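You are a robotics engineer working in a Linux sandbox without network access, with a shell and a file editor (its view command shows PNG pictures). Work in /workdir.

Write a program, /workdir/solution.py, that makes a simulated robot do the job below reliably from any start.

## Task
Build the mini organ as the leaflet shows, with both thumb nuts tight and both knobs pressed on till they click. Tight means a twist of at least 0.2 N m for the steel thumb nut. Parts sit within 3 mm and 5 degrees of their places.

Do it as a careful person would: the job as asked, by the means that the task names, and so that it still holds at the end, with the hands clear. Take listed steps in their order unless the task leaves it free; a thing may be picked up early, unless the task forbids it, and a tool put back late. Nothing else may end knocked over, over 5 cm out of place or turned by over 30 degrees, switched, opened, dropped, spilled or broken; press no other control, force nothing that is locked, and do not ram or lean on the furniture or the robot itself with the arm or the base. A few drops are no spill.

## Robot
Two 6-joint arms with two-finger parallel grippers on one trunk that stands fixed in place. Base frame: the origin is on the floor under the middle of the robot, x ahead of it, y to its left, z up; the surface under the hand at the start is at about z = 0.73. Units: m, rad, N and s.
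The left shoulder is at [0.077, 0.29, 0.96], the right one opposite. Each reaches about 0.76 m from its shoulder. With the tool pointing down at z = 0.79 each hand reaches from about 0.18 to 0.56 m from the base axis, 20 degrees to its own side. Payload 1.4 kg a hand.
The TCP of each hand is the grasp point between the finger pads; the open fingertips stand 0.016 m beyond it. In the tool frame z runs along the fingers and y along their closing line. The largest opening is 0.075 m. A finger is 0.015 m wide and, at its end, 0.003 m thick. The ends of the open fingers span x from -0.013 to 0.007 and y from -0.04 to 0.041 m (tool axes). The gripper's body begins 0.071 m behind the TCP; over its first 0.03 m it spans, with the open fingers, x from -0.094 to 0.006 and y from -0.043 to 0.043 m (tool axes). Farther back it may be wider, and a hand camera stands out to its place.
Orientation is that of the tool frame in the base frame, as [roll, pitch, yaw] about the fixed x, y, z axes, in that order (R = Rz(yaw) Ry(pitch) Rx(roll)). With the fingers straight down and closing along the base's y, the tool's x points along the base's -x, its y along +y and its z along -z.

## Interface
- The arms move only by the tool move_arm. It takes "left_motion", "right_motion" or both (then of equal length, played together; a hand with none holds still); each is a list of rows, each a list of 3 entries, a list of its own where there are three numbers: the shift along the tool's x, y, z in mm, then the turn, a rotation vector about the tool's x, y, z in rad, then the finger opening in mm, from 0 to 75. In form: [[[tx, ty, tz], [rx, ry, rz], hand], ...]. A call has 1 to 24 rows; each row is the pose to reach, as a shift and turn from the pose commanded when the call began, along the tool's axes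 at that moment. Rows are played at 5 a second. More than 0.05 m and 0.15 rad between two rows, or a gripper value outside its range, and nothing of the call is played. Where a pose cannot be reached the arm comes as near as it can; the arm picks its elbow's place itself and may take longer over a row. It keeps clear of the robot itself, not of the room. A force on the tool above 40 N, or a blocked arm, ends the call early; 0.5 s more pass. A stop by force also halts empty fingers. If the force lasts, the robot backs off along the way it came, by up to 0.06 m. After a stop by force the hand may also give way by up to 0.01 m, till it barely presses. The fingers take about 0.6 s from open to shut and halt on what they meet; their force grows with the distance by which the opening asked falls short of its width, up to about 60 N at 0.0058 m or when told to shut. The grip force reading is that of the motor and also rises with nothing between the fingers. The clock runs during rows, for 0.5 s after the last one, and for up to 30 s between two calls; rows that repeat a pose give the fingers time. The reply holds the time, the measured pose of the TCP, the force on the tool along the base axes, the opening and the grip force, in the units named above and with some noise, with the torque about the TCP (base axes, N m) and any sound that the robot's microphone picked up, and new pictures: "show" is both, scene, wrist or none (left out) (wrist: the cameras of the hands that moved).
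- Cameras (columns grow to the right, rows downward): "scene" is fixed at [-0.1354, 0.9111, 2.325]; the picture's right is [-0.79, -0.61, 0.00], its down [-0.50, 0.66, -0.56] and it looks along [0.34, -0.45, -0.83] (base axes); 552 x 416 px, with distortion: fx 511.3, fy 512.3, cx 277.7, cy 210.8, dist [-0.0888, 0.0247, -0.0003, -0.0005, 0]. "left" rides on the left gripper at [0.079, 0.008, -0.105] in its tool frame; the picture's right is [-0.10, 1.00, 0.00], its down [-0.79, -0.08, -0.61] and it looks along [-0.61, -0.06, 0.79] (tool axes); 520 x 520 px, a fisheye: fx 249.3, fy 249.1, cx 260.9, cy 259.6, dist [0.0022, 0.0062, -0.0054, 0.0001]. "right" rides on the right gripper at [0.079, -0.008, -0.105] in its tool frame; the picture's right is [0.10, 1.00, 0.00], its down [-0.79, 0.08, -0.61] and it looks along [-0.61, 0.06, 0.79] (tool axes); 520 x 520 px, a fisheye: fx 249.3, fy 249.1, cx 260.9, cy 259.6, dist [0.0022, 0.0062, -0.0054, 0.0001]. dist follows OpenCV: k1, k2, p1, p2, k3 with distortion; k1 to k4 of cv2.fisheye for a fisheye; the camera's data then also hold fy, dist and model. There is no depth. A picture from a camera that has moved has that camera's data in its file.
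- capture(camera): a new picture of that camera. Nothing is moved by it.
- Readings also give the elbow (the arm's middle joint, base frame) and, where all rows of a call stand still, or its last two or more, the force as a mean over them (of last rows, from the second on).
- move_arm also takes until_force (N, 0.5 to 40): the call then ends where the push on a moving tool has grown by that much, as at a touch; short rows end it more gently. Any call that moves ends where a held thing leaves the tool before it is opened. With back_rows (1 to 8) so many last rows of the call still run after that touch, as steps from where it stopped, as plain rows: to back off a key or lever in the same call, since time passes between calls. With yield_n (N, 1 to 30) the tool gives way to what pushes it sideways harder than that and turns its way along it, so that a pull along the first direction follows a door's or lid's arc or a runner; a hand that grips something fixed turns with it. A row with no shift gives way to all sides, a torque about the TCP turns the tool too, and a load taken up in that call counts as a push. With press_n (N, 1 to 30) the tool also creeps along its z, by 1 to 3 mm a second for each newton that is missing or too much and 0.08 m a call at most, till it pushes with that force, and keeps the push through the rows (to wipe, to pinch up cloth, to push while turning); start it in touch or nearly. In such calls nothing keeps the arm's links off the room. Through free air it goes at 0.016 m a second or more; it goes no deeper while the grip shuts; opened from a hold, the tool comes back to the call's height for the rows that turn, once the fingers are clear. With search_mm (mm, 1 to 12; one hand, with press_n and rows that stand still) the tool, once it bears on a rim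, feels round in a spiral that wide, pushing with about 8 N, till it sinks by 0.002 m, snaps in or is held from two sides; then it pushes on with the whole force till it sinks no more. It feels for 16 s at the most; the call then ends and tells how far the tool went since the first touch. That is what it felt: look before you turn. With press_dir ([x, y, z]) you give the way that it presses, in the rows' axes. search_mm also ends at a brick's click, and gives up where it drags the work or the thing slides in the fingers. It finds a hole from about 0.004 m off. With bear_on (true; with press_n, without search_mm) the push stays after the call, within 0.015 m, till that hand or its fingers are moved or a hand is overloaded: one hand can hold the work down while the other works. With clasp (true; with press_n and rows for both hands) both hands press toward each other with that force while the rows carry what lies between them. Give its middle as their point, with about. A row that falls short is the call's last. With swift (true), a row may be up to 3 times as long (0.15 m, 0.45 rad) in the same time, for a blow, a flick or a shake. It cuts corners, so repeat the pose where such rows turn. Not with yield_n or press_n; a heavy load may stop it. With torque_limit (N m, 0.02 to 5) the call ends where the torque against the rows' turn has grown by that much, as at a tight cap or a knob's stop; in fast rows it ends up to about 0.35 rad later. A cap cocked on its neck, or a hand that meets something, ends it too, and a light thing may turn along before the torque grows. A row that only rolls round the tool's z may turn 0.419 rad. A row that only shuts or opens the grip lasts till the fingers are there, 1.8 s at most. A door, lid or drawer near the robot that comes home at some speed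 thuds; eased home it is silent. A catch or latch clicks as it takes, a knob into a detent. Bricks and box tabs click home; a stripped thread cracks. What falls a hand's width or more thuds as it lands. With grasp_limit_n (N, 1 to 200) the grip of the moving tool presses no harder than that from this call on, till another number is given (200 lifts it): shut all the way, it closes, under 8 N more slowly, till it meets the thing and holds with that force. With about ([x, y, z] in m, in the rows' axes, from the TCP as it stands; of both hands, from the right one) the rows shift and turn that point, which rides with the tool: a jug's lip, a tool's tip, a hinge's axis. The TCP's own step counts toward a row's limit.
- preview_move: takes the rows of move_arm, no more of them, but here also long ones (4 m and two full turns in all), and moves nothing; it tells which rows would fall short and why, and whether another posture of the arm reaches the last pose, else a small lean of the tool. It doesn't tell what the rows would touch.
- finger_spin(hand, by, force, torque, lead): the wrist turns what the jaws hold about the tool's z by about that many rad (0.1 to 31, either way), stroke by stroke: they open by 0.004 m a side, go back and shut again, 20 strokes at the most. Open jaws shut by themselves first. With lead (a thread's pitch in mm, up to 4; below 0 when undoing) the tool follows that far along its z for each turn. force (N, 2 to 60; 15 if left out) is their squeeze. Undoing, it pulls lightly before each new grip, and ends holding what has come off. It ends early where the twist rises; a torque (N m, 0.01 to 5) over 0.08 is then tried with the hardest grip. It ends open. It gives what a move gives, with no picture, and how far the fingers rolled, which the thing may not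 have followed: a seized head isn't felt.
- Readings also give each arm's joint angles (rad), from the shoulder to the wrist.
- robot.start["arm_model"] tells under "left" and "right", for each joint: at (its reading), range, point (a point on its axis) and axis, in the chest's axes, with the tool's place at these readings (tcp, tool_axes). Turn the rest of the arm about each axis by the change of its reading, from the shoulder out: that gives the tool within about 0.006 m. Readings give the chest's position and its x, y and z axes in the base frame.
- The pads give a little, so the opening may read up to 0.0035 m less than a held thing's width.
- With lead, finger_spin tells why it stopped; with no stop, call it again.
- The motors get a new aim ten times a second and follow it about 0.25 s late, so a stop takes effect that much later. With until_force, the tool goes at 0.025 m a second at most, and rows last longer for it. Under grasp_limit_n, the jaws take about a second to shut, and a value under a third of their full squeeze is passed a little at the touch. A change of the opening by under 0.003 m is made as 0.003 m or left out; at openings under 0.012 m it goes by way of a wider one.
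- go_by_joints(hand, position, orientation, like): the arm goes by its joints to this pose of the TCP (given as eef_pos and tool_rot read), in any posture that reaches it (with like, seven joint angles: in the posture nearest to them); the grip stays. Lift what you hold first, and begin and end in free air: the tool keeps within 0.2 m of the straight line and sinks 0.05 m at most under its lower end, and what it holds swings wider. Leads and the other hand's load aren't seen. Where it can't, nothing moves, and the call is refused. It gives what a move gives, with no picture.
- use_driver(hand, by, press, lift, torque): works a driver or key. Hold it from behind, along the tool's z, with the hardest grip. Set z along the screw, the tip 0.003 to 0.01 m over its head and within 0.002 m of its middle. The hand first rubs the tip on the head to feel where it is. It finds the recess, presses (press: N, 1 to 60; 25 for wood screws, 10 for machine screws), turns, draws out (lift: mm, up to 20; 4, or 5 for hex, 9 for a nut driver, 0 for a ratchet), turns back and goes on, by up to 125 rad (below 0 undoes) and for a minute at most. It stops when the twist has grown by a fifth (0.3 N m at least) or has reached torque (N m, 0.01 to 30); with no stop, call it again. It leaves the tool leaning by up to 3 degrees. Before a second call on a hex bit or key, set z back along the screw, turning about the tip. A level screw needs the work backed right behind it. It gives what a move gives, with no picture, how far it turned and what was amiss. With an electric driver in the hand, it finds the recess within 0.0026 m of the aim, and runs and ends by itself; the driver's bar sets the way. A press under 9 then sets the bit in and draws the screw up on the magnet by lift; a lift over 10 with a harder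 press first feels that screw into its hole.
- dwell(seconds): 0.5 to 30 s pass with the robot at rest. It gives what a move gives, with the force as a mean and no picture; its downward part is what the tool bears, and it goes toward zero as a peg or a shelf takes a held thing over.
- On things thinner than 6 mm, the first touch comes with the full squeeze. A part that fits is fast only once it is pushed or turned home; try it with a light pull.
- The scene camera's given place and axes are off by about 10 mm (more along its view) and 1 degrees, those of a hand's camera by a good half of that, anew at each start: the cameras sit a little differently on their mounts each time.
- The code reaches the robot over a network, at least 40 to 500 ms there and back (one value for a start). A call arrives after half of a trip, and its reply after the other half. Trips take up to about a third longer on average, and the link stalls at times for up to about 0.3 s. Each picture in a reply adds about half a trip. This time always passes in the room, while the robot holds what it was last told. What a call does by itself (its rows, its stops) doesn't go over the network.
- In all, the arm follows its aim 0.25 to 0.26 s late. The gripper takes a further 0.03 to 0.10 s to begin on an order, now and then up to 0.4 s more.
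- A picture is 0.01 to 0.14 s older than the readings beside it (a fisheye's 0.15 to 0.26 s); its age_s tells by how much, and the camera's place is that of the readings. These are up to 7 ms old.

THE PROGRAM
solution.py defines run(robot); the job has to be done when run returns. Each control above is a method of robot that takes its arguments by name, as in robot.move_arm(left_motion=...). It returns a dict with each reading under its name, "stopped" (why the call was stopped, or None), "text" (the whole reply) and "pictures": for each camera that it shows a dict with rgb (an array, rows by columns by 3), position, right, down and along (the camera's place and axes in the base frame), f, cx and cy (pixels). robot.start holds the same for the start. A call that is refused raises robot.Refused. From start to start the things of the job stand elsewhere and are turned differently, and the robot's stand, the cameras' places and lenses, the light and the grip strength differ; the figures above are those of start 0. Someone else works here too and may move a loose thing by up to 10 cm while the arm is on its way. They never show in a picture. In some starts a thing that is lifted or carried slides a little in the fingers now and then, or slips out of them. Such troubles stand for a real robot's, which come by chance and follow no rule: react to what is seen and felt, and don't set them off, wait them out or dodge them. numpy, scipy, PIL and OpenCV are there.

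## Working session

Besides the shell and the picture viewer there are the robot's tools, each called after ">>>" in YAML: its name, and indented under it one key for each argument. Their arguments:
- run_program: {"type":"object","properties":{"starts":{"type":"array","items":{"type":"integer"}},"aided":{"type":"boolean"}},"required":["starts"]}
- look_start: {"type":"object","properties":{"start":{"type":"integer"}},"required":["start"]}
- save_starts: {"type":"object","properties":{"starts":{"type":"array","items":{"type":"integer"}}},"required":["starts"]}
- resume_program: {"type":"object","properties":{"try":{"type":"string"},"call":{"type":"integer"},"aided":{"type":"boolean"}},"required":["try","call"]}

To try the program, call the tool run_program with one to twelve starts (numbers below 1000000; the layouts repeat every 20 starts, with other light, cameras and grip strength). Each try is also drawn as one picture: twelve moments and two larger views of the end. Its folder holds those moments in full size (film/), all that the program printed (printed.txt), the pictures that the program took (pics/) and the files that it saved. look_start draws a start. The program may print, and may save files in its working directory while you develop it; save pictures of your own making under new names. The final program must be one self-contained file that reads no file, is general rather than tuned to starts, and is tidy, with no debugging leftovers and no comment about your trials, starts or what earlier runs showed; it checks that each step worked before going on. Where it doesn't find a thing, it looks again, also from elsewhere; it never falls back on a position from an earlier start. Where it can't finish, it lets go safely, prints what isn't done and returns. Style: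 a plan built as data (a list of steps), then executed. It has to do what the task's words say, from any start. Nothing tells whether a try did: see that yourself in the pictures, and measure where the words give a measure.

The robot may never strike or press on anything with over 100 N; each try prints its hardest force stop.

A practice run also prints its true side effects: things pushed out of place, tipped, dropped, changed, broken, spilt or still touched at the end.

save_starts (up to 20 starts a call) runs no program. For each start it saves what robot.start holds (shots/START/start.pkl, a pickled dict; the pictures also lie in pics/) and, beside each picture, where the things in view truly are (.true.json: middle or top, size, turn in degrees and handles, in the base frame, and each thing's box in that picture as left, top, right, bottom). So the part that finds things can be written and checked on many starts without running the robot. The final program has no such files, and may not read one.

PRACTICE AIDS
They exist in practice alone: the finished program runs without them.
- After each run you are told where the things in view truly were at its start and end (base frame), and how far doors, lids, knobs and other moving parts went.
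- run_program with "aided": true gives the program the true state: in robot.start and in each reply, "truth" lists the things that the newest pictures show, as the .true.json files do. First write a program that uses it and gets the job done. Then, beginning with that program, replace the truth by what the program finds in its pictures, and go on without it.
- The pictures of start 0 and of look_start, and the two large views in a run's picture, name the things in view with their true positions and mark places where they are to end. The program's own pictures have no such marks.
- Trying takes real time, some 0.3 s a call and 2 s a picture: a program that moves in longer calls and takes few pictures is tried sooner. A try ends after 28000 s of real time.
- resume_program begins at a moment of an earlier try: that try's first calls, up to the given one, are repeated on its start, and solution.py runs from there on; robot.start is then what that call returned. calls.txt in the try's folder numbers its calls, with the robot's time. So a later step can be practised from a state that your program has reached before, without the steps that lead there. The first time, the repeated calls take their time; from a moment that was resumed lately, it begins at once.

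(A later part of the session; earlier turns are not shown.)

>>> run_program:
  starts: [180,181,182,183,184,185,186,187,188,189,190,191]

```text
start 180: the program ran to its end; ended at 2183 s after 667 calls; force stops 0; side effects: none; picture: runs/022_start180/film.png
truly, at the start (base frame, m): mini organ case middle [0.494, 0.024, 0.769], turned -89.0 degrees; loose white key middle [0.542, 0.262, 0.746], turned -90.0 degrees; loose white key middle [0.366, 0.26, 0.746], turned -89.0 degrees; loose white key middle [0.581, 0.465, 0.746], turned -78.0 degrees; loose white key middle [0.366, 0.203, 0.746], turned -88.0 degrees; loose white key middle [0.541, 0.317, 0.746], turned -88.0 degrees; loose white key middle [0.556, 0.225, 0.746], turned 91.0 degrees; loose white key middle [0.338, 0.302, 0.746], turned -94.0 degrees; loose white key middle [0.541, 0.393, 0.746], turned 92.0 degrees; loose black key middle [0.35, -0.122, 0.751], turned -139.0 degrees; loose black key middle [0.348, -0.2, 0.751], turned -88.0 degrees; loose black key middle [0.342, -0.336, 0.751], turned -92.0 degrees; loose black key middle [0.349, -0.296, 0.751], turned -87.0 degrees; loose black key middle [0.444, -0.41, 0.751], turned -89.0 degrees; contact strip middle [0.357, 0.026, 0.742], turned -77.0 degrees; encoder circuit board middle [0.465, -0.221, 0.763], turned -89.0 degrees
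truly, at the end (base frame, m): mini organ case middle [0.368, 0.049, 0.769], turned -90.0 degrees; loose white key middle [0.354, 0.061, 0.764], turned -90.0 degrees; loose white key middle [0.353, 0.107, 0.764], turned -90.0 degrees; loose white key middle [0.354, -0.009, 0.764], turned -90.0 degrees; loose white key middle [0.354, 0.131, 0.764], turned -90.0 degrees; loose white key middle [0.354, 0.037, 0.764], turned -90.0 degrees; loose white key middle [0.354, 0.014, 0.764], turned -90.0 degrees; loose white key middle [0.354, 0.084, 0.764], turned -90.0 degrees; loose white key middle [0.354, -0.032, 0.764], turned -89.0 degrees; loose black key middle [0.378, 0.119, 0.769], turned -90.0 degrees; loose black key middle [0.377, 0.096, 0.769], turned -90.0 degrees; loose black key middle [0.378, 0.049, 0.769], turned -90.0 degrees; loose black key middle [0.377, 0.026, 0.769], turned -90.0 degrees; loose black key middle [0.378, 0.002, 0.769], turned -90.0 degrees; encoder circuit board middle [0.44, 0.05, 0.777], turned -90.0 degrees; top cover middle [0.429, 0.05, 0.785], turned -90.0 degrees
Trouble with "lay the contact strip in": the strip has slipped out of the fingers
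Trouble with "lay the contact strip in": the strip cannot be reached
Trouble with "lay the contact strip in": the strip cannot be reached
Trouble with "lay the contact strip in": the strip cannot be reached
FAILED lay the contact strip in
Trouble with "put black key 5 on its pins": the black key has slipped out of the fingers
Trouble with "put black key 5 on its pins": no black key is to be seen
Trouble with "screw the right thumb nut tight": the nut has slipped out of the fingers
The organ is built.
calls 667 t 2182.8 cpu 252

start 181: the program ran to its end; ended at 2321 s after 779 calls; force stops 0; side effects: none; picture: runs/022_start181/film.png
truly, at the start (base frame, m): mini organ case middle [0.393, 0.077, 0.769], turned -90.0 degrees; loose white key middle [0.443, 0.314, 0.746], turned -91.0 degrees; loose white key middle [0.267, 0.314, 0.746], turned -90.0 degrees; loose white key middle [0.515, 0.482, 0.746], turned -72.0 degrees; loose white key middle [0.206, 0.182, 0.746], turned 180.0 degrees; loose white key middle [0.542, 0.367, 0.745], turned 96.0 degrees; loose white key middle [0.443, 0.258, 0.746], turned -89.0 degrees; loose white key middle [0.267, 0.371, 0.746], turned -92.0 degrees; loose white key middle [0.399, 0.421, 0.746], turned 165.0 degrees; loose black key middle [0.27, -0.086, 0.751], turned -93.0 degrees; loose black key middle [0.243, -0.145, 0.751], turned -89.0 degrees; loose black key middle [0.243, -0.194, 0.751], turned -91.0 degrees; loose black key middle [0.28, -0.239, 0.751], turned 106.0 degrees; loose black key middle [0.217, -0.335, 0.751], turned -48.0 degrees; contact strip middle [0.238, 0.077, 0.742], turned -90.0 degrees; encoder circuit board middle [0.36, -0.168, 0.763], turned -90.0 degrees
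truly, at the end (base frame, m): mini organ case middle [0.368, 0.066, 0.769], turned -91.0 degrees; loose white key middle [0.357, 0.148, 0.764], turned -92.0 degrees; loose white key middle [0.354, 0.055, 0.764], turned -91.0 degrees; loose white key middle [0.355, 0.101, 0.764], turned -91.0 degrees; loose white key middle [0.354, 0.078, 0.764], turned -91.0 degrees; loose white key middle [0.353, 0.031, 0.764], turned -92.0 degrees; loose white key middle [0.356, 0.125, 0.764], turned -91.0 degrees; loose white key middle [0.353, 0.008, 0.764], turned -91.0 degrees; loose white key middle [0.352, -0.015, 0.764], turned -91.0 degrees; loose black key middle [0.376, 0.019, 0.769], turned -91.0 degrees; loose black key middle [0.379, 0.113, 0.769], turned -91.0 degrees; loose black key middle [0.377, 0.066, 0.769], turned -91.0 degrees; loose black key middle [0.38, 0.135, 0.769], turned -92.0 degrees; loose black key middle [0.377, 0.042, 0.769], turned -91.0 degrees; contact strip middle [0.34, 0.068, 0.752], turned -91.0 degrees; top cover middle [0.429, 0.065, 0.785], turned -92.0 degrees
Trouble with "lay the board in": the board has slipped out of the fingers
Trouble with "lay the board in": the board does not go on
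Trouble with "lay the contact strip in": the strip has slipped out of the fingers
Trouble with "put black key 1 on its pins": the black key has slipped out of the fingers
Trouble with "screw the right thumb nut tight": the nut has slipped out of the fingers
Trouble with "screw the right thumb nut tight": no nut is to be seen
Trouble with "screw the right thumb nut tight": no nut is to be seen
The organ is built.
calls 779 t 2321.2 cpu 320

start 182: the program ran to its end; ended at 1859 s after 661 calls; force stops 0; side effects: none; picture: runs/022_start182/film.png
truly, at the start (base frame, m): mini organ case middle [0.535, 0.023, 0.769], turned -90.0 degrees; loose white key middle [0.585, 0.26, 0.746], turned -91.0 degrees; loose white key middle [0.409, 0.26, 0.746], turned -90.0 degrees; loose white key middle [0.585, 0.428, 0.746], turned -92.0 degrees; loose white key middle [0.409, 0.203, 0.746], turned -88.0 degrees; loose white key middle [0.585, 0.315, 0.746], turned -88.0 degrees; loose white key middle [0.585, 0.204, 0.746], turned -89.0 degrees; loose white key middle [0.416, 0.315, 0.746], turned 76.0 degrees; loose white key middle [0.585, 0.372, 0.746], turned -90.0 degrees; loose black key middle [0.386, -0.152, 0.751], turned -92.0 degrees; loose black key middle [0.386, -0.2, 0.751], turned -89.0 degrees; loose black key middle [0.4, -0.247, 0.751], turned -105.0 degrees; loose black key middle [0.408, -0.328, 0.751], turned -112.0 degrees; loose black key middle [0.364, -0.397, 0.751], turned -83.0 degrees; contact strip middle [0.383, 0.008, 0.742], turned -64.0 degrees; encoder circuit board middle [0.503, -0.222, 0.763], turned -90.0 degrees
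truly, at the end (base frame, m): mini organ case middle [0.414, -0.005, 0.769], turned -90.0 degrees; loose white key middle [0.4, 0.006, 0.764], turned -90.0 degrees; loose white key middle [0.4, 0.053, 0.764], turned -90.0 degrees; loose white key middle [0.4, -0.063, 0.764], turned -90.0 degrees; loose white key middle [0.4, 0.076, 0.764], turned -90.0 degrees; loose white key middle [0.4, -0.017, 0.764], turned -90.0 degrees; loose white key middle [0.399, -0.04, 0.764], turned -90.0 degrees; loose white key middle [0.399, 0.03, 0.764], turned -90.0 degrees; loose white key middle [0.4, -0.086, 0.764], turned -90.0 degrees; loose black key middle [0.423, -0.005, 0.769], turned -90.0 degrees; loose black key middle [0.423, 0.041, 0.769], turned -90.0 degrees; loose black key middle [0.424, 0.065, 0.769], turned -90.0 degrees; loose black key middle [0.423, -0.029, 0.769], turned -89.0 degrees; loose black key middle [0.423, -0.052, 0.769], turned -90.0 degrees; top cover middle [0.475, -0.005, 0.785], turned -90.0 degrees; steel thumb nut middle [0.475, 0.101, 0.798], turned -97.0 degrees
Trouble with "lay the contact strip in": the strip has slipped out of the fingers
Trouble with "lay the contact strip in": the strip has slipped out of the fingers
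Trouble with "lay the contact strip in": the strip cannot be reached
Trouble with "lay the contact strip in": the strip cannot be reached
FAILED lay the contact strip in
Trouble with "put the F key on its pins": the C/F key has slipped out of the fingers
Trouble with "put the cover on": the cover does not go on
Trouble with "screw the left thumb nut tight": the nut has slipped out of the fingers
Trouble with "press the right knob on": the knob has slipped out of the fingers
The organ is built.
calls 661 t 1858.6 cpu 183

start 183: the program ran to its end; ended at 2467 s after 918 calls; force stops 0; side effects: none; picture: runs/022_start183/film.png
truly, at the start (base frame, m): mini organ case middle [0.535, -0.027, 0.769], turned -90.0 degrees; loose white key middle [0.585, 0.21, 0.746], turned -91.0 degrees; loose white key middle [0.409, 0.21, 0.746], turned -90.0 degrees; loose white key middle [0.626, 0.382, 0.746], turned 95.0 degrees; loose white key middle [0.409, 0.153, 0.746], turned -88.0 degrees; loose white key middle [0.668, 0.272, 0.746], turned -90.0 degrees; loose white key middle [0.585, 0.154, 0.746], turned -89.0 degrees; loose white key middle [0.403, 0.271, 0.746], turned -82.0 degrees; loose white key middle [0.688, 0.313, 0.745], turned 91.0 degrees; loose black key middle [0.363, -0.197, 0.751], turned -112.0 degrees; loose black key middle [0.551, -0.414, 0.751], turned -11.0 degrees; loose black key middle [0.386, -0.298, 0.751], turned -91.0 degrees; loose black key middle [0.36, -0.38, 0.751], turned -6.0 degrees; loose black key middle [0.438, -0.431, 0.751], turned -10.0 degrees; contact strip middle [0.38, -0.027, 0.742], turned -90.0 degrees; encoder circuit board middle [0.495, -0.261, 0.763], turned -96.0 degrees
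truly, at the end (base frame, m): mini organ case middle [0.412, -0.024, 0.769], turned -90.0 degrees; loose white key middle [0.532, 0.275, 0.746], turned -165.0 degrees; loose white key middle [0.398, 0.034, 0.764], turned -90.0 degrees; loose white key middle [0.627, 0.381, 0.746], turned 95.0 degrees; loose white key middle [0.399, 0.058, 0.764], turned -90.0 degrees; loose white key middle [0.43, 0.157, 0.746], turned -90.0 degrees; loose white key middle [0.399, -0.036, 0.764], turned -90.0 degrees; loose white key middle [0.398, -0.083, 0.764], turned -90.0 degrees; loose white key middle [0.398, -0.106, 0.764], turned -90.0 degrees; loose black key middle [0.421, 0.046, 0.769], turned -90.0 degrees; loose black key middle [0.421, -0.071, 0.769], turned -90.0 degrees; loose black key middle [0.422, -0.047, 0.769], turned -90.0 degrees; loose black key middle [0.422, 0.023, 0.769], turned -90.0 degrees; loose black key middle [0.421, -0.024, 0.769], turned -90.0 degrees; contact strip middle [0.384, -0.022, 0.752], turned -90.0 degrees; encoder circuit board middle [0.484, -0.024, 0.777], turned -90.0 degrees
Trouble with "lay the board in": the board has slipped out of the fingers
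Trouble with "lay the board in": no board is to be seen
Trouble with "lay the board in": no board is to be seen
Trouble with "lay the board in": no board is to be seen
FAILED lay the board in
Trouble with "lay the contact strip in": the strip has slipped out of the fingers
Trouble with "put the F key on its pins": the C/F key does not go on
Trouble with "put the F key on its pins": the C/F key does not go on
Trouble with "put the F key on its pins": the C/F key does not go on
Trouble with "put the F key on its pins": the C/F key does not go on
FAILED put the F key on its pins
Trouble with "put the A key on its pins": the D/G/A key does not go on
Trouble with "put the A key on its pins": the D/G/A key does not go on
Trouble with "put the A key on its pins": the D/G/A key does not go on
Trouble with "put the A key on its pins": the D/G/A key does not go on
FAILED put the A key on its pins
Trouble with "put the E key on its pins": the E/B key does not go on
Trouble with "put the E key on its pins": the E/B key does not go on
Trouble with "put the E key on its pins": the E/B key does not go on
Trouble with "put the E key on its pins": the E/B key does not go on
FAILED put the E key on its pins
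Trouble with "put black key 2 on its pins": the black key has slipped out of the fingers
Trouble with "put black key 2 on its pins": the black key does not go on
Not done: screw the right thumb nut tight; press the left knob on; press the right knob on
calls 918 t 2466.8 cpu 256

start 184: the program ran to its end; ended at 1908 s after 635 calls; force stops 0; side effects: none; picture: runs/022_start184/film.png
truly, at the start (base frame, m): mini organ case middle [0.438, -0.031, 0.769], turned -90.0 degrees; loose white key middle [0.489, 0.206, 0.746], turned -91.0 degrees; loose white key middle [0.313, 0.206, 0.746], turned -90.0 degrees; loose white key middle [0.514, 0.355, 0.746], turned -92.0 degrees; loose white key middle [0.313, 0.15, 0.746], turned -89.0 degrees; loose white key middle [0.489, 0.261, 0.746], turned -89.0 degrees; loose white key middle [0.489, 0.15, 0.746], turned -89.0 degrees; loose white key middle [0.313, 0.263, 0.746], turned -92.0 degrees; loose white key middle [0.489, 0.318, 0.746], turned -90.0 degrees; loose black key middle [0.258, -0.171, 0.751], turned -58.0 degrees; loose black key middle [0.288, -0.253, 0.751], turned 80.0 degrees; loose black key middle [0.289, -0.302, 0.751], turned -91.0 degrees; loose black key middle [0.289, -0.349, 0.751], turned -88.0 degrees; loose black key middle [0.3, -0.429, 0.751], turned 135.0 degrees; contact strip middle [0.29, -0.005, 0.742], turned -92.0 degrees; encoder circuit board middle [0.406, -0.276, 0.763], turned -90.0 degrees
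truly, at the end (base frame, m): mini organ case middle [0.343, -0.009, 0.769], turned -90.0 degrees; loose white key middle [0.329, 0.073, 0.764], turned -90.0 degrees; loose white key middle [0.33, -0.043, 0.764], turned -90.0 degrees; loose white key middle [0.33, -0.067, 0.764], turned -90.0 degrees; loose white key middle [0.329, 0.003, 0.764], turned -90.0 degrees; loose white key middle [0.33, -0.021, 0.764], turned -90.0 degrees; loose white key middle [0.329, 0.05, 0.764], turned -90.0 degrees; loose white key middle [0.33, 0.026, 0.764], turned -90.0 degrees; loose white key middle [0.33, -0.09, 0.764], turned -90.0 degrees; loose black key middle [0.353, 0.062, 0.769], turned -90.0 degrees; loose black key middle [0.353, -0.056, 0.769], turned -90.0 degrees; loose black key middle [0.352, -0.009, 0.769], turned -90.0 degrees; loose black key middle [0.353, -0.032, 0.769], turned -90.0 degrees; loose black key middle [0.352, 0.038, 0.769], turned -90.0 degrees; contact strip middle [0.314, -0.009, 0.752], turned -90.0 degrees; encoder circuit board middle [0.415, -0.009, 0.777], turned -90.0 degrees
Trouble with "lay the contact strip in": the strip has slipped out of the fingers
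Trouble with "put black key 5 on its pins": the black key has slipped out of the fingers
Trouble with "put black key 5 on its pins": the black key does not go on
Trouble with "screw the right thumb nut tight": the nut has slipped out of the fingers
Trouble with "screw the right thumb nut tight": the nut could not be taken up
The organ is built.
calls 635 t 1908.4 cpu 306

start 185: the program ran to its end; ended at 1426 s after 535 calls; force stops 0; side effects: none; picture: runs/022_start185/film.png
truly, at the start (base frame, m): mini organ case middle [0.391, 0.071, 0.769], turned -90.0 degrees; loose white key middle [0.443, 0.308, 0.746], turned -91.0 degrees; loose white key middle [0.267, 0.309, 0.746], turned -90.0 degrees; loose white key middle [0.444, 0.476, 0.746], turned -92.0 degrees; loose white key middle [0.266, 0.253, 0.746], turned -89.0 degrees; loose white key middle [0.443, 0.364, 0.746], turned -89.0 degrees; loose white key middle [0.442, 0.252, 0.746], turned -90.0 degrees; loose white key middle [0.267, 0.366, 0.746], turned -92.0 degrees; loose white key middle [0.444, 0.42, 0.746], turned -90.0 degrees; loose black key middle [0.24, -0.103, 0.751], turned -92.0 degrees; loose black key middle [0.255, -0.148, 0.751], turned -73.0 degrees; loose black key middle [0.24, -0.199, 0.751], turned -91.0 degrees; loose black key middle [0.239, -0.246, 0.751], turned -88.0 degrees; loose black key middle [0.241, -0.311, 0.751], turned -100.0 degrees; contact strip middle [0.236, 0.018, 0.742], turned -73.0 degrees; encoder circuit board middle [0.357, -0.173, 0.763], turned -90.0 degrees
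truly, at the end (base frame, m): mini organ case middle [0.347, 0.07, 0.769], turned -91.0 degrees; loose white key middle [0.335, 0.152, 0.764], turned -91.0 degrees; loose white key middle [0.332, 0.035, 0.764], turned -91.0 degrees; loose white key middle [0.334, 0.106, 0.764], turned -91.0 degrees; loose white key middle [0.334, 0.081, 0.764], turned -91.0 degrees; loose white key middle [0.333, 0.059, 0.764], turned -91.0 degrees; loose white key middle [0.335, 0.129, 0.764], turned -91.0 degrees; loose white key middle [0.332, 0.012, 0.764], turned -91.0 degrees; loose white key middle [0.332, -0.012, 0.764], turned -91.0 degrees; loose black key middle [0.358, 0.139, 0.769], turned -91.0 degrees; loose black key middle [0.355, 0.023, 0.769], turned -91.0 degrees; loose black key middle [0.357, 0.07, 0.769], turned -91.0 degrees; loose black key middle [0.358, 0.117, 0.769], turned -91.0 degrees; loose black key middle [0.355, 0.047, 0.769], turned -91.0 degrees; contact strip middle [0.318, 0.071, 0.752], turned 89.0 degrees; top cover middle [0.408, 0.069, 0.785], turned -91.0 degrees
Trouble with "lay the board in": the board has slipped out of the fingers
Trouble with "put black key 1 on its pins": the black key has slipped out of the fingers
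Trouble with "press the right knob on": the knob has slipped out of the fingers
The organ is built.
calls 535 t 1426.4 cpu 139

start 186: the program ran to its end; ended at 1712 s after 577 calls; force stops 0; side effects: none; picture: runs/022_start186/film.png
truly, at the start (base frame, m): mini organ case middle [0.435, -0.077, 0.769], turned -90.0 degrees; loose white key middle [0.485, 0.16, 0.746], turned -91.0 degrees; loose white key middle [0.309, 0.16, 0.746], turned -90.0 degrees; loose white key middle [0.568, 0.35, 0.746], turned -71.0 degrees; loose white key middle [0.309, 0.103, 0.746], turned -88.0 degrees; loose white key middle [0.485, 0.215, 0.746], turned -88.0 degrees; loose white key middle [0.485, 0.104, 0.746], turned -89.0 degrees; loose white key middle [0.367, 0.269, 0.746], turned -8.0 degrees; loose white key middle [0.485, 0.272, 0.746], turned -90.0 degrees; loose black key middle [0.327, -0.244, 0.751], turned -67.0 degrees; loose black key middle [0.286, -0.3, 0.751], turned -89.0 degrees; loose black key middle [0.286, -0.348, 0.751], turned -91.0 degrees; loose black key middle [0.296, -0.392, 0.751], turned 106.0 degrees; loose black key middle [0.458, -0.386, 0.751], turned -1.0 degrees; contact strip middle [0.28, -0.077, 0.742], turned -90.0 degrees; encoder circuit board middle [0.403, -0.322, 0.763], turned -90.0 degrees
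truly, at the end (base frame, m): mini organ case middle [0.36, -0.085, 0.769], turned -91.0 degrees; loose white key middle [0.347, -0.003, 0.764], turned -91.0 degrees; loose white key middle [0.346, -0.12, 0.764], turned -91.0 degrees; loose white key middle [0.345, -0.143, 0.764], turned -91.0 degrees; loose white key middle [0.347, -0.074, 0.764], turned -91.0 degrees; loose white key middle [0.346, -0.097, 0.764], turned -91.0 degrees; loose white key middle [0.347, -0.027, 0.764], turned -91.0 degrees; loose white key middle [0.347, -0.049, 0.764], turned -91.0 degrees; loose white key middle [0.344, -0.166, 0.764], turned -91.0 degrees; loose black key middle [0.371, -0.015, 0.769], turned -91.0 degrees; loose black key middle [0.369, -0.086, 0.769], turned -91.0 degrees; loose black key middle [0.369, -0.109, 0.769], turned -91.0 degrees; loose black key middle [0.369, -0.132, 0.769], turned -91.0 degrees; loose black key middle [0.371, -0.038, 0.769], turned -91.0 degrees; encoder circuit board middle [0.432, -0.087, 0.777], turned -91.0 degrees; top cover middle [0.421, -0.087, 0.785], turned -91.0 degrees
Trouble with "lay the contact strip in": the strip has slipped out of the fingers
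Trouble with "lay the contact strip in": the strip cannot be reached
Trouble with "lay the contact strip in": the strip cannot be reached
Trouble with "lay the contact strip in": the strip cannot be reached
FAILED lay the contact strip in
Trouble with "put the cover on": the cover has slipped out of the fingers
Trouble with "screw the right thumb nut tight": the nut has slipped out of the fingers
The organ is built.
calls 577 t 1712.3 cpu 218

start 187: the program ran to its end; ended at 2611 s after 847 calls; force stops 0; side effects: none; picture: runs/022_start187/film.png
truly, at the start (base frame, m): mini organ case middle [0.435, -0.077, 0.769], turned -90.0 degrees; loose white key middle [0.485, 0.16, 0.746], turned -91.0 degrees; loose white key middle [0.309, 0.16, 0.746], turned -90.0 degrees; loose white key middle [0.454, 0.325, 0.746], turned 94.0 degrees; loose white key middle [0.309, 0.103, 0.746], turned -88.0 degrees; loose white key middle [0.485, 0.215, 0.746], turned -88.0 degrees; loose white key middle [0.485, 0.104, 0.746], turned -89.0 degrees; loose white key middle [0.309, 0.216, 0.746], turned -92.0 degrees; loose white key middle [0.485, 0.272, 0.746], turned -90.0 degrees; loose black key middle [0.286, -0.252, 0.751], turned -92.0 degrees; loose black key middle [0.286, -0.3, 0.751], turned -89.0 degrees; loose black key middle [0.3, -0.503, 0.751], turned -133.0 degrees; loose black key middle [0.286, -0.396, 0.751], turned -88.0 degrees; loose black key middle [0.286, -0.444, 0.751], turned -90.0 degrees; contact strip middle [0.272, -0.114, 0.742], turned -90.0 degrees; encoder circuit board middle [0.403, -0.322, 0.763], turned -90.0 degrees
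truly, at the end (base frame, m): mini organ case middle [0.342, -0.084, 0.769], turned -90.0 degrees; loose white key middle [0.327, -0.072, 0.764], turned -90.0 degrees; loose white key middle [0.38, -0.322, 0.746], turned 0.0 degrees; loose white key middle [0.454, 0.325, 0.746], turned 94.0 degrees; loose white key middle [0.328, -0.003, 0.764], turned -90.0 degrees; loose white key middle [0.328, -0.025, 0.764], turned -90.0 degrees; loose white key middle [0.328, -0.096, 0.764], turned -90.0 degrees; loose white key middle [0.328, -0.142, 0.764], turned -89.0 degrees; loose white key middle [0.328, -0.165, 0.764], turned -89.0 degrees; loose black key middle [0.477, -0.154, 0.751], turned 0.0 degrees; loose black key middle [0.351, -0.037, 0.769], turned -90.0 degrees; loose black key middle [0.35, -0.014, 0.769], turned -90.0 degrees; loose black key middle [0.351, -0.084, 0.769], turned -90.0 degrees; loose black key middle [0.351, -0.107, 0.769], turned -90.0 degrees; contact strip middle [0.313, -0.082, 0.752], turned -90.0 degrees; encoder circuit board middle [0.387, -0.088, 0.764], turned -90.0 degrees
Trouble with "lay the board in": the board has slipped out of the fingers
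Trouble with "lay the board in": no board is to be seen
Trouble with "lay the board in": no board is to be seen
Trouble with "lay the board in": no board is to be seen
FAILED lay the board in
Trouble with "lay the contact strip in": the strip has slipped out of the fingers
Trouble with "put the A key on its pins": the D/G/A key does not go on
Trouble with "put the A key on its pins": the D/G/A key does not go on
Trouble with "put the A key on its pins": the D/G/A key does not go on
Trouble with "put the A key on its pins": the D/G/A key does not go on
FAILED put the A key on its pins
Trouble with "put the E key on its pins": the E/B key does not go on
Trouble with "put the E key on its pins": the E/B key does not go on
Trouble with "put the E key on its pins": the E/B key does not go on
Trouble with "put the E key on its pins": the E/B key does not go on
FAILED put the E key on its pins
Trouble with "put black key 2 on its pins": the black key has slipped out of the fingers
Trouble with "put black key 5 on its pins": the black key does not go on
Trouble with "put black key 5 on its pins": the black key does not go on
Trouble with "put black key 5 on its pins": the black key does not go on
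Trouble with "put black key 5 on its pins": the black key does not go on
FAILED put black key 5 on its pins
Not done: put the cover on; screw the left thumb nut tight; screw the right thumb nut tight; press the left knob on; press the right knob on
calls 847 t 2611.2 cpu 310

start 188: the program ran to its end; ended at 1909 s after 659 calls; force stops 0; side effects: none; picture: runs/022_start188/film.png
truly, at the start (base frame, m): mini organ case middle [0.385, 0.073, 0.769], turned -90.0 degrees; loose white key middle [0.435, 0.31, 0.746], turned -91.0 degrees; loose white key middle [0.259, 0.31, 0.746], turned -90.0 degrees; loose white key middle [0.433, 0.485, 0.746], turned 66.0 degrees; loose white key middle [0.238, 0.237, 0.746], turned -98.0 degrees; loose white key middle [0.433, 0.366, 0.746], turned 83.0 degrees; loose white key middle [0.435, 0.254, 0.746], turned -89.0 degrees; loose white key middle [0.259, 0.366, 0.746], turned -92.0 degrees; loose white key middle [0.435, 0.422, 0.746], turned -90.0 degrees; loose black key middle [0.187, 0.114, 0.751], turned 21.0 degrees; loose black key middle [0.264, -0.137, 0.751], turned -130.0 degrees; loose black key middle [0.212, -0.297, 0.751], turned 91.0 degrees; loose black key middle [0.236, -0.246, 0.751], turned -88.0 degrees; loose black key middle [0.351, -0.296, 0.751], turned -100.0 degrees; contact strip middle [0.23, 0.073, 0.742], turned -90.0 degrees; encoder circuit board middle [0.345, -0.194, 0.763], turned 103.0 degrees
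truly, at the end (base frame, m): mini organ case middle [0.358, 0.081, 0.769], turned -91.0 degrees; loose white key middle [0.346, 0.163, 0.764], turned -91.0 degrees; loose white key middle [0.344, 0.069, 0.764], turned -91.0 degrees; loose white key middle [0.344, 0.023, 0.764], turned -91.0 degrees; loose white key middle [0.344, 0.093, 0.764], turned -91.0 degrees; loose white key middle [0.344, 0.046, 0.764], turned -91.0 degrees; loose white key middle [0.345, 0.14, 0.764], turned -91.0 degrees; loose white key middle [0.345, 0.116, 0.764], turned -91.0 degrees; loose white key middle [0.344, -0.001, 0.764], turned -90.0 degrees; loose black key middle [0.367, 0.033, 0.769], turned -91.0 degrees; loose black key middle [0.369, 0.127, 0.769], turned -91.0 degrees; loose black key middle [0.367, 0.057, 0.769], turned -90.0 degrees; loose black key middle [0.368, 0.081, 0.769], turned -91.0 degrees; loose black key middle [0.368, 0.151, 0.769], turned -91.0 degrees; contact strip middle [0.329, 0.082, 0.752], turned -90.0 degrees; top cover middle [0.419, 0.081, 0.785], turned -91.0 degrees
Trouble with "lay the contact strip in": the strip has slipped out of the fingers
Trouble with "lay the contact strip in": the strip cannot be reached
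Trouble with "lay the contact strip in": the strip cannot be reached
Trouble with "lay the contact strip in": the strip cannot be reached
FAILED lay the contact strip in
Trouble with "put the B key on its pins": the E/B key has slipped out of the fingers
Trouble with "press the right knob on": the knob has slipped out of the fingers
The organ is built.
calls 659 t 1908.9 cpu 234

start 189: the program ran to its end; ended at 1602 s after 535 calls; force stops 0; side effects: none; picture: runs/022_start189/film.png
truly, at the start (base frame, m): mini organ case middle [0.399, 0.069, 0.769], turned -90.0 degrees; loose white key middle [0.449, 0.306, 0.746], turned -91.0 degrees; loose white key middle [0.273, 0.306, 0.746], turned -90.0 degrees; loose white key middle [0.4, 0.479, 0.746], turned 70.0 degrees; loose white key middle [0.273, 0.249, 0.746], turned -88.0 degrees; loose white key middle [0.449, 0.362, 0.746], turned -88.0 degrees; loose white key middle [0.449, 0.25, 0.746], turned -89.0 degrees; loose white key middle [0.273, 0.362, 0.746], turned -91.0 degrees; loose white key middle [0.448, 0.418, 0.746], turned -90.0 degrees; loose black key middle [0.197, 0.091, 0.751], turned 179.0 degrees; loose black key middle [0.325, -0.346, 0.751], turned -85.0 degrees; loose black key middle [0.318, -0.252, 0.751], turned 1.0 degrees; loose black key middle [0.301, -0.132, 0.751], turned -28.0 degrees; loose black key middle [0.411, -0.228, 0.751], turned -7.0 degrees; contact strip middle [0.24, -0.009, 0.742], turned 94.0 degrees; encoder circuit board middle [0.368, -0.176, 0.763], turned -90.0 degrees
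truly, at the end (base frame, m): mini organ case middle [0.363, 0.067, 0.769], turned -90.0 degrees; loose white key middle [0.349, 0.149, 0.764], turned -90.0 degrees; loose white key middle [0.349, 0.033, 0.764], turned -90.0 degrees; loose white key middle [0.349, 0.009, 0.764], turned -90.0 degrees; loose white key middle [0.349, 0.079, 0.764], turned -90.0 degrees; loose white key middle [0.349, 0.056, 0.764], turned -90.0 degrees; loose white key middle [0.349, 0.126, 0.764], turned -90.0 degrees; loose white key middle [0.349, 0.102, 0.764], turned -90.0 degrees; loose white key middle [0.349, -0.014, 0.764], turned -90.0 degrees; loose black key middle [0.372, 0.021, 0.769], turned -90.0 degrees; loose black key middle [0.372, 0.068, 0.769], turned -90.0 degrees; loose black key middle [0.372, 0.137, 0.769], turned -91.0 degrees; loose black key middle [0.372, 0.044, 0.769], turned -90.0 degrees; loose black key middle [0.372, 0.114, 0.769], turned -90.0 degrees; encoder circuit board middle [0.435, 0.068, 0.777], turned -90.0 degrees; top cover middle [0.423, 0.068, 0.785], turned -90.0 degrees
Trouble with "lay the board in": the board has slipped out of the fingers
Trouble with "lay the contact strip in": the strip has slipped out of the fingers
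Trouble with "put black key 2 on its pins": the black key has slipped out of the fingers
Trouble with "screw the right thumb nut tight": the nut has slipped out of the fingers
The organ is built.
calls 535 t 1601.5 cpu 143

start 190: the program ran to its end; ended at 1619 s after 564 calls; force stops 0; side effects: none; picture: runs/022_start190/film.png
truly, at the start (base frame, m): mini organ case middle [0.485, -0.027, 0.769], turned -90.0 degrees; loose white key middle [0.535, 0.21, 0.746], turned -91.0 degrees; loose white key middle [0.359, 0.21, 0.746], turned -90.0 degrees; loose white key middle [0.512, 0.412, 0.746], turned -100.0 degrees; loose white key middle [0.359, 0.153, 0.746], turned -88.0 degrees; loose white key middle [0.535, 0.265, 0.746], turned -88.0 degrees; loose white key middle [0.535, 0.154, 0.746], turned -89.0 degrees; loose white key middle [0.339, 0.423, 0.742], turned -92.0 degrees; loose white key middle [0.535, 0.322, 0.746], turned -90.0 degrees; loose black key middle [0.336, -0.202, 0.751], turned -92.0 degrees; loose black key middle [0.336, -0.25, 0.751], turned -89.0 degrees; loose black key middle [0.391, -0.437, 0.751], turned -87.0 degrees; loose black key middle [0.462, -0.348, 0.751], turned 103.0 degrees; loose black key middle [0.311, -0.341, 0.751], turned 3.0 degrees; contact strip middle [0.369, -0.077, 0.742], turned 91.0 degrees; encoder circuit board middle [0.46, -0.234, 0.763], turned -82.0 degrees
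truly, at the end (base frame, m): mini organ case middle [0.361, -0.011, 0.769], turned -90.0 degrees; loose white key middle [0.346, 0.001, 0.764], turned -90.0 degrees; loose white key middle [0.347, 0.048, 0.764], turned -90.0 degrees; loose white key middle [0.347, -0.069, 0.764], turned -90.0 degrees; loose white key middle [0.347, 0.071, 0.764], turned -90.0 degrees; loose white key middle [0.347, -0.023, 0.764], turned -90.0 degrees; loose white key middle [0.346, -0.046, 0.764], turned -90.0 degrees; loose white key middle [0.347, 0.024, 0.764], turned -90.0 degrees; loose white key middle [0.346, -0.093, 0.764], turned -90.0 degrees; loose black key middle [0.37, 0.059, 0.769], turned -90.0 degrees; loose black key middle [0.37, 0.036, 0.769], turned -90.0 degrees; loose black key middle [0.37, -0.034, 0.769], turned -91.0 degrees; loose black key middle [0.37, -0.058, 0.769], turned -90.0 degrees; loose black key middle [0.37, -0.011, 0.769], turned -90.0 degrees; contact strip middle [0.332, -0.01, 0.752], turned 90.0 degrees; encoder circuit board middle [0.433, -0.011, 0.777], turned 90.0 degrees
Trouble with "lay the contact strip in": the strip has slipped out of the fingers
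Trouble with "lay the contact strip in": the strip cannot be reached
Trouble with "lay the contact strip in": the strip cannot be reached
Trouble with "lay the contact strip in": the strip cannot be reached
FAILED lay the contact strip in
Trouble with "put the cover on": the cover has slipped out of the fingers
Trouble with "screw the right thumb nut tight": the nut has slipped out of the fingers
The organ is built.
calls 564 t 1619.2 cpu 165

start 191: the program ran to its end; ended at 1702 s after 594 calls; force stops 0; side effects: none; picture: runs/022_start191/film.png
truly, at the start (base frame, m): mini organ case middle [0.385, 0.123, 0.769], turned -90.0 degrees; loose white key middle [0.435, 0.36, 0.746], turned -91.0 degrees; loose white key middle [0.259, 0.36, 0.746], turned -90.0 degrees; loose white key middle [0.435, 0.528, 0.746], turned -92.0 degrees; loose white key middle [0.259, 0.304, 0.746], turned -88.0 degrees; loose white key middle [0.435, 0.415, 0.746], turned -88.0 degrees; loose white key middle [0.435, 0.304, 0.746], turned -89.0 degrees; loose white key middle [0.259, 0.416, 0.746], turned -92.0 degrees; loose white key middle [0.435, 0.472, 0.746], turned -90.0 degrees; loose black key middle [0.222, 0.051, 0.751], turned 80.0 degrees; loose black key middle [0.236, -0.1, 0.751], turned -89.0 degrees; loose black key middle [0.236, -0.148, 0.751], turned -91.0 degrees; loose black key middle [0.227, -0.29, 0.751], turned -46.0 degrees; loose black key middle [0.32, -0.302, 0.751], turned -118.0 degrees; contact strip middle [0.219, 0.19, 0.742], turned -115.0 degrees; encoder circuit board middle [0.353, -0.122, 0.763], turned -90.0 degrees
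truly, at the end (base frame, m): mini organ case middle [0.357, 0.099, 0.769], turned -91.0 degrees; loose white key middle [0.344, 0.181, 0.764], turned -91.0 degrees; loose white key middle [0.343, 0.064, 0.764], turned -91.0 degrees; loose white key middle [0.344, 0.134, 0.764], turned -91.0 degrees; loose white key middle [0.343, 0.111, 0.764], turned -91.0 degrees; loose white key middle [0.343, 0.087, 0.764], turned -91.0 degrees; loose white key middle [0.344, 0.157, 0.764], turned -91.0 degrees; loose white key middle [0.342, 0.04, 0.764], turned -90.0 degrees; loose white key middle [0.343, 0.018, 0.764], turned -90.0 degrees; loose black key middle [0.367, 0.169, 0.769], turned -91.0 degrees; loose black key middle [0.367, 0.145, 0.769], turned -91.0 degrees; loose black key middle [0.367, 0.099, 0.769], turned -91.0 degrees; loose black key middle [0.366, 0.076, 0.769], turned -91.0 degrees; loose black key middle [0.366, 0.052, 0.769], turned -90.0 degrees; top cover middle [0.418, 0.099, 0.785], turned -91.0 degrees; steel thumb nut middle [0.417, -0.008, 0.798], turned 107.0 degrees
Trouble with "lay the board in": the board has slipped out of the fingers
Trouble with "put black key 2 on its pins": the black key has slipped out of the fingers
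Trouble with "screw the right thumb nut tight": the nut has slipped out of the fingers
Trouble with "press the right knob on": the knob has slipped out of the fingers
The organ is built.
calls 594 t 1701.7 cpu 147
```

```bash
cd /workdir; cp -r src src_022; cat src/00_head.py src/10_geometry.py src/20_things.py
```

```text
"""Builds the mini organ with two arms, guided by the cameras on the hands.

All lengths are millimetres and all angles radians. The frame of the case, which every fitted part
shares, has x away from the player, y to the left and z up.
"""
import itertools
from collections import Counter, namedtuple
from functools import lru_cache, partial

import cv2
import numpy as np
from scipy.linalg import block_diag
from scipy.spatial import ConvexHull
from scipy.spatial.transform import Rotation

# ---------------------------------------------------------------- poses (4 x 4 matrices, millimetres)

DEG = np.pi / 180
UP = np.array([0., 0., 1.])


def rot(vector):
    return cv2.Rodrigues(np.array(vector, float))[0]


def rotvec(matrix):
    return Rotation.from_matrix(matrix[:3, :3]).as_rotvec()


def pose(place=(0, 0, 0), axes=None):
    out = np.eye(4)
    out[:3, 3] = place
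    if axes is not None:
        out[:3, :3] = axes[:3, :3]
    return out


def shift(x=0., y=0., z=0.):
    return pose((x, y, z))


def turn(x=0., y=0., z=0.):
    return pose(axes=rot((x, y, z)))


def inverse(frame):
    return pose(-frame[:3, :3].T @ frame[:3, 3], frame[:3, :3].T)


def apply(frame, points):
    return np.asarray(points, float) @ frame[:3, :3].T + frame[:3, 3]


def nudged(frame, step):
    """The frame after a shift and turn (six numbers) along its own axes."""
    return frame @ pose(step[:3], rot(step[3:]))


def offset(frame, other):
    """The shift and turn, along the frame's own axes, that lead to the other frame."""
    between = inverse(frame) @ other
    return np.r_[between[:3, 3], rotvec(between)]


def blend(frame, other, share):
    return nudged(frame, offset(frame, other) * share)


def unit(vectors):
    vectors = np.asarray(vectors, float)
    return vectors / (np.linalg.norm(vectors, axis=-1, keepdims=True) + 1e-12)


def length(vector):
    return float(np.linalg.norm(vector))


def wrapped(angle):
    return (angle + np.pi) % (2 * np.pi) - np.pi


def steps_between(start, end, longest):
    return np.linspace(start, end, 2 + int(abs(end - start) / longest))[1:]


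def heading(frame):
    return float(np.arctan2(frame[1, 0], frame[0, 0]))


def lean(frame):
    return float(np.arccos(np.clip(frame[2, 2], -1, 1)))


def flat(x, y, z, yaw):
    return shift(x, y, z) @ turn(z=yaw)


def pointing(yaw, pitch):
    """The tool's axes with its fingers down, leaning forward by the pitch, and its camera looking along the yaw."""
    return turn(z=yaw) @ turn(y=np.pi - pitch)


def carrier(frame):
    """The 6 x 6 matrix that takes a small shift and turn from the frame's axes to the outer ones."""
    axes = frame[:3, :3]
    return np.block([[axes, np.cross(frame[:3, 3], axes.T).T], [np.zeros((3, 3)), axes]])


def spread(shifts, turns):
    """Standard deviations of a pose, given in millimetres and degrees."""
    return np.r_[np.broadcast_to(shifts, 3), np.broadcast_to(turns, 3) * DEG]


# ---------------------------------------------------------------- shapes

class Solid:
    """A convex piece of a thing: its planes, and its edges with the normals on both sides."""

    def __init__(self, corners, paint, traced=True):
        self.corners = np.array(corners, float)
        self.paint, self.traced = paint, traced
        hull = ConvexHull(self.corners)
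        self.planes = np.unique(np.round(hull.equations, 5), axis=0)
        self.edges = []
        for i, others in enumerate(hull.neighbors):
            for j in others[others > i]:
                first, second = hull.equations[i, :3], hull.equations[j, :3]
                if first @ second < 0.9999:
                    ends = sorted(set(hull.simplices[i]) & set(hull.simplices[j]))
                    self.edges.append((*self.corners[ends], first, second))

    def moved(self, frame):
        return Solid(apply(frame, self.corners), self.paint, self.traced)

    def distance(self, points):
        """How far the points lie outside, at least; below zero inside."""
        return (self.planes[:, :3] @ points.T + self.planes[:, 3:]).max(0)

    def entry(self, eye, points, swell):
        """The share of the way from the eye to each point at which the swollen solid is met."""
        at_eye = self.planes[:, :3] @ eye + self.planes[:, 3] - swell
        rate = self.planes[:, :3] @ (points - eye).T + 1e-12
        share = -at_eye[:, None] / rate
        enter = np.where(rate < 0, share, 0).max(0)
        leave = np.where(rate > 0, share, np.inf).min(0)
        return np.where(enter < leave, enter, np.inf)

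    def edge_samples(self, spacing):
        """Rows of a point on an edge, the edge's direction and the two normals."""
        start, end, first, second = np.array(self.edges).transpose(1, 0, 2)
        counts = np.round(np.linalg.norm(end - start, axis=1) / spacing).clip(1).astype(int)
        edge = np.repeat(np.arange(len(counts)), counts)
        share = np.concatenate([(np.arange(count) + 0.5) / count for count in counts])[:, None]
        return np.c_[start[edge] + share * (end - start)[edge], unit(end - start)[edge], first[edge], second[edge]]


def box(xs, ys, zs, paint, traced=True):
    return Solid(list(itertools.product(xs, ys, zs)), paint, traced)


def post(x, y, rings, paint, sides=20, traced=True):
    """An upright round solid, given by rings of (height, radius)."""
    angles = np.arange(sides) * 2 * np.pi / sides
    wider = 1 + (np.pi / sides) ** 2 / 3
    return Solid([(x + wider * r * np.cos(a), y + wider * r * np.sin(a), z)
                  for z, r in rings for a in angles], paint, traced)


def hole(x, y, z, radius):
    """The mouth of a hole in a top face or, at height zero, in the underside."""
    outward = 1 if z else -1
    return post(x, y, [(z - 0.4 * outward, radius), (z + 0.01 * outward, radius)], 'hole', 8)


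class Shape:
    """A thing made of convex solids, with sample points along its edges."""

    def __init__(self, solids, spacing=3.):
        self.solids = solids
        self.corners = np.vstack([solid.corners for solid in solids])
        self.low, self.high = self.corners.min(0), self.corners.max(0)
        self.middle, self.radius = (self.low + self.high) / 2, length(self.high - self.low) / 2
        self.bounds = box(*zip(self.low, self.high), None)
        self.paints = np.array([solid.paint for solid in solids] + ['air'], object)
        samples = [self.creases(solid, solid.edge_samples(spacing)) for solid in solids]
        self.owner = np.repeat(np.arange(len(solids)), [len(rows) for rows in samples])
        self.points, self.along, self.first, self.second = np.split(np.vstack(samples), 4, axis=1)
        self.traced = np.array([solid.traced for solid in solids])[self.owner]
        self.sharp = (self.first * self.second).sum(1) < 0.75

    def creases(self, solid, rows):
        """The rows without those where another solid of the same paint carries a face on beyond the edge."""
        for other in self.solids:
            if other is not solid and other.paint == solid.paint:
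                for side in (0.2, -0.2):
                    rows = rows[other.distance(rows[:, :3] + side * unit(rows[:, 6:9] - rows[:, 9:])) > 0]
        return rows

    def distance(self, points):
        return np.min([solid.distance(points) for solid in self.solids], axis=0)

    def entries(self, eye, points, swell=0.):
        return np.array([solid.entry(eye, points, swell) for solid in self.solids])

    def hides(self, eye, points, swell):
        hidden = self.bounds.entry(eye, points, swell) < 1
        if hidden.any():
            hidden[hidden] = self.entries(eye, points[hidden], swell).min(0) < 1
        return hidden

    def paints_seen(self, eye, points):
        """The paint that each line of sight meets first, or 'air'."""
        entries = self.entries(eye, points)
        return self.paints[np.where(np.isfinite(entries.min(0)), entries.argmin(0), -1)]

    def edges_seen(self, eye):
        """The numbers of the samples that show from the eye."""
        sight = eye - self.points
        one, two = (sight * self.first).sum(1) > 0, (sight * self.second).sum(1) > 0
        index = np.flatnonzero(self.traced & ((one != two) | (one & two & self.sharp)))
        return index[~self.hides(eye, self.points[index], -0.1)]


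# ---------------------------------------------------------------- the things of the job

MAT_TOP, MAT_THICKNESS = 738., 8.
CHEST_FRONT, CHEST_SIDE, CHEST_BOTTOM, CHEST_TOP = 160., 430., 800., 860.
FINGER_TIP = 16.
KEY_PITCH = 23.5
WHITE_PLACES = [82.25 - KEY_PITCH * number for number in range(8)]
BLACK_PLACES = [70.5, 47., 0., -23.5, -47.]
STUD_X, STUD_Y = 61.2, 106.
BLACK_HOLE = 34.7
SHAFT_X, SHAFT_Y = 72., 35.

# How far the tail of each white key is cut back on the left and on the right.
TAIL_CUTS = {'C/F key': (0, 5.7), 'D/G/A key': (5.7, 5.7), 'E/B key': (5.7, 0), 'high C key': (0, 0)}


def case_shape():
    across = (-94.5, 94.5)
    solids = [box((-92, 92), across, (4.5, 12), 'orange'), box((37, 51), across, (12, 20), 'felt'),
              box((-92, -86), across, (12, 24), 'red'), box((86, 92), across, (12, 42.6), None),
              box((-70, 70), (-90, 90), (0, 4.5), None, False)]
    for side in (1, -1):
        cheek = (side * 94.5, side * 117.7)
        solids += [box((31, 92), cheek, (4.5, 42.8), 'brown'), box((-91.8, 31), cheek, (4.5, 34.5), 'brown'),
                   post(STUD_X, side * STUD_Y, [(42.8, 2.8), (62, 2.8)], None, 8),
                   post(SHAFT_X, side * 66, [(12, 5), (15, 5)], None, 8)]
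        solids += [box((x - 1.5, x + 1.5), (side * 70.4, side * 94.5), (12, 15), None) for x in (-38.3, -19.7)]
    return Shape(solids, 4.)


def pin_rows():
    return [box((x - 1.7, x + 1.7), ys, (12, top), None) for x, ys, top in ((44, (-84, 84), 41), (-10, (-49, 72), 30), (-66, (-84, 84), 30))]


def white_key_shape(left, right):
    return Shape([box((-70, -25.2), (-11.15, 11.15), (0, 16), 'white'),
                  box((-25.2, 70), (right - 11.15, 11.15 - left), (0, 16), 'white'), hole(58.1, 0, 16, 2.05)])


def black_key_shape():
    cap = [(x, y, z) for x, z in ((-46.5, 16), (20.5, 16), (-41.1, 26.8), (20.5, 26.8)) for y in (5.1, -5.1)]
    return Shape([box((-46.5, 46.5), (-5.1, 5.1), (0, 16), 'black'), Solid(cap, 'black'), hole(BLACK_HOLE, 0, 16, 2)], 2.)


def board_shape():
    solids = [box((-11, 11), (-75, 75), (0, 1.3), 'green'), box((-6.8, 6.8), (-11.9, 11.9), (1.3, 14), 'black')]
    for y in (SHAFT_Y, -SHAFT_Y):
        solids += [box((-8, 8), (y - 8, y + 8), (1.3, 23), None), post(0, y, [(23, 2.9), (49.5, 2.9)], None, 8)]
    return Shape(solids)


def cover_shape():
    holes = [hole(x, side * y, 12, radius) for x, y, radius in ((0, STUD_Y, 3.3), (11, SHAFT_Y, 4.1)) for side in (1, -1)]
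    return Shape([box((-29.2, 29.3), (-117.8, 117.8), (0, 12), 'red')] + holes, 4.)


def nut_shape():
    """Only its top is traced, since its flanks mirror whatever lies around."""
    return Shape([post(0, 0, [(0, 6), (3, 6)], None, 8, False), post(0, 0, [(3, 12), (13.95, 12)], None, 16, False),
                  post(0, 0, [(13.95, 12.1), (14, 12.1)], 'grey', 32), hole(0, 0, 14, 3.05)])


def finger_solids(gap, tip):
    """Both fingers in the tool's frame, from levels of z, the range of x and the range of y beyond the gap."""
    levels = ((tip, 6.5, -5.6, -0.1, 2.65), (-12.5, 6, -28.4, 0.7, 7.4), (-53, 6.1, -66.4, 3.45, 23.8), (-62.3, 6.1, -66.4, 3.45, 23.8))
    return [Solid([(x, sign * (gap / 2 + y), level[0]) for level in pair for x in level[1:3] for y in level[3:]], 'finger')
            for sign in (1, -1) for pair in zip(levels, levels[1:])]


@lru_cache(maxsize=None)
def finger_shape(gap, side):
    """What a hand's camera sees of that hand: the fingers and the rack that drives one of them."""
    return Shape(finger_solids(gap, 13) + [box((-30, 6.1), (side * (gap / 2 - 33.5), side * (gap / 2 + 24)), (-74, -63), None, False),
                                           box((-70, -22), (-46, 46), (-103, -63), None, False)], 2.)


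@lru_cache(maxsize=None)
def gripper_shape(gap):
    """All of a hand that could run into something."""
    heels = Solid([(x, side * (gap / 2 + y), z) for x, y, z in ((-44, 10, -28), (-44, 24, -63), (-95, 24, -63)) for side in (1, -1)], None)
    body, camera = box((-95, 7), (-50, 50), (-150, -63), None), box((58, 100), (-28, 28), (-128, -88), None)
    return Shape(finger_solids(gap, FINGER_TIP) + [heels, body, camera], 4.)


SHAPES = {
    'case': case_shape(),
    'board': board_shape(),
    'strip': Shape([box((-6.9, 6.9), (-92.5, 92.5), (0, 6), 'blue')]),
    **{kind: white_key_shape(*cuts) for kind, cuts in TAIL_CUTS.items()},
    'black key': black_key_shape(),
    'cover': cover_shape(),
    'nut': nut_shape(),
    'knob': Shape([post(0, 0, [(0, 10.75), (15.8, 10.75)], 'white', 32), post(0, 0, [(15.4, 7.7), (15.81, 7.7)], 'grey')]),
}
WHITE_KEYS = tuple(TAIL_CUTS)
KEYS = (*WHITE_KEYS, 'black key')
ROUND = ('nut', 'knob')


def toppled_frame(part, down):
    """The pose of a part that lies on the side that faces one way, in a level frame under it."""
    corners, weight = SHAPES[part].corners, np.array([0, 0, 8.])
    planes = ConvexHull(corners).equations
    side = planes[np.argmin(planes[:, :3] @ down / (planes[:, :3] @ weight + planes[:, 3])), :3] if part in KEYS else down
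    axes = turn(*unit(np.cross(UP, side)) * np.arccos(-side[2]))
    axes = turn(z=-np.arcsin(axes[1, 0])) @ axes
    return shift(*-apply(axes, weight)[:2], -apply(axes, corners)[:, 2].min()) @ axes


def crest(radius, heights, paint):
    """The part of a lying steel cylinder that faces up, and so does not mirror the ground."""
    return Solid([(radius * np.sin(angle), radius * np.cos(angle), z) for angle in np.linspace(-1.1, 1.1, 7) for z in heights], paint)


def toppled_solids(part):
    """A part as it shows on its side: the underside is in sight, and the faces of round parts lie in shade."""
    if part == 'nut':
        return [post(0, 0, [(0, 5.6), (3, 5.6)], None, 8, False), post(0, 0, [(2.8, 11.7), (14.2, 11.7)], None, 16, False),
                hole(0, 0, 0, 3), hole(0, 0, 14.2, 3), crest(12.2, (3, 14), 'ribbed'), crest(6.1, (0.2, 3), 'grey')]
    if part == 'knob':
        return [post(0, 0, [(0.05, 10.75), (15.75, 10.75)], 'white', 32), post(0, 0, [(0, 10.6), (15.8, 10.6)], None, 16, False), hole(0, 0, 0, 3)]
    if part == 'strip':
        return SHAPES[part].solids + [post(0, y, [(6, 5), (8, 5)], 'blue', 12) for y in np.linspace(-83.25, 83.25, 10)]
    return SHAPES[part].solids + [hole(x, 0, 0, 2) for x in ((58.1, -51.9) if part in WHITE_KEYS else (BLACK_HOLE, -19.3))]


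def upturned_solids(part):
    """A round part as it shows when it stands upside down."""
    if part == 'knob':
        return [post(0, 0, [(0, 10.75), (15.8, 10.75)], 'white', 32), hole(0, 0, 15.8, 3.05)]
    return [post(0, 0, [(0, 12), (10.95, 12)], None, 16, False), post(0, 0, [(10.95, 12.1), (11, 12.1)], 'grey', 32),
            post(0, 0, [(11, 6), (14, 6)], 'grey', 16, False), hole(0, 0, 14, 3.05)]


# A part that lies on its side or upside down is a kind of thing of its own, which one turn makes another kind.
Toppled = namedtuple('Toppled', 'part frame turned')
SIDES = [(KEYS, 'left side', (0, 1, 0)), (KEYS, 'right side', (0, -1, 0)), (ROUND, 'side', (0, -1, 0)), (['strip'], 'side', (1, 0, 0))]
TOPPLED = {f'{part} on its {name}': Toppled(part, toppled_frame(part, np.array(down)), part) for parts, name, down in SIDES for part in parts}
SHAPES.update({kind: Shape([solid.moved(frame) for solid in toppled_solids(part)], 1.5 if part in ROUND else 3.)
               for kind, (part, frame, _) in TOPPLED.items()})
UPTURNED = {part: f'{part} upside down' for part in ROUND}
STANDING_ROUND = (*ROUND, *UPTURNED.values())
TOPPLED.update({kind: Toppled(part, shift(z=SHAPES[part].high[2]) @ turn(np.pi), f'{part} on its side') for part, kind in UPTURNED.items()})
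SHAPES.update({kind: Shape(upturned_solids(part)) for part, kind in UPTURNED.items()})
PART_OF = {kind: TOPPLED[kind].part if kind in TOPPLED else kind for kind in SHAPES}
OBSTACLES = {**SHAPES, 'case': Shape(SHAPES['case'].solids + pin_rows(), 4.)}

PARTS = Counter({'board': 1, 'strip': 1, 'C/F key': 2, 'D/G/A key': 3, 'E/B key': 2, 'high C key': 1, 'black key': 5,
                 'cover': 1, 'nut': 2, 'knob': 2})

# How things are first noticed: the kinds that look alike, a paint, the heights at which it shows, the x and y
# ranges that it fills, how far outside of these the ground should show, and how much of it.
Patch = namedtuple('Patch', 'kinds paint heights xs ys margin ground')
PATCHES = [
    Patch(('case',), 'orange', (12,), (-84, 35), (-92, 92), 35, 0),
    Patch(('cover',), 'red', (2, 12), (-28, 28), (-116, 116), 8, 0.4),
    Patch(WHITE_KEYS, 'pale', (5, 16), (-68, 68), (-4, 4), 13, 0.55),
    Patch(('strip',), 'blue', (6,), (-5, 5), (-90, 90), 9, 0.5),
    Patch(('board',), 'green', (1,), (-9, 9), (-73, 73), 7, 0.4),
    Patch(('black key',), 'black', (22,), (-44, 44), (-3, 3), 10, 0.5),
    Patch(('black key',), 'black', (8,), (-44, 44), (-9, 9), 10, 0.5),
    Patch(ROUND, 'pale', (12,), (-6, 6), (-6, 6), 12, 0.65),
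]


def look_alikes(part):
    return next(patch.kinds for patch in PATCHES if part in patch.kinds)
```

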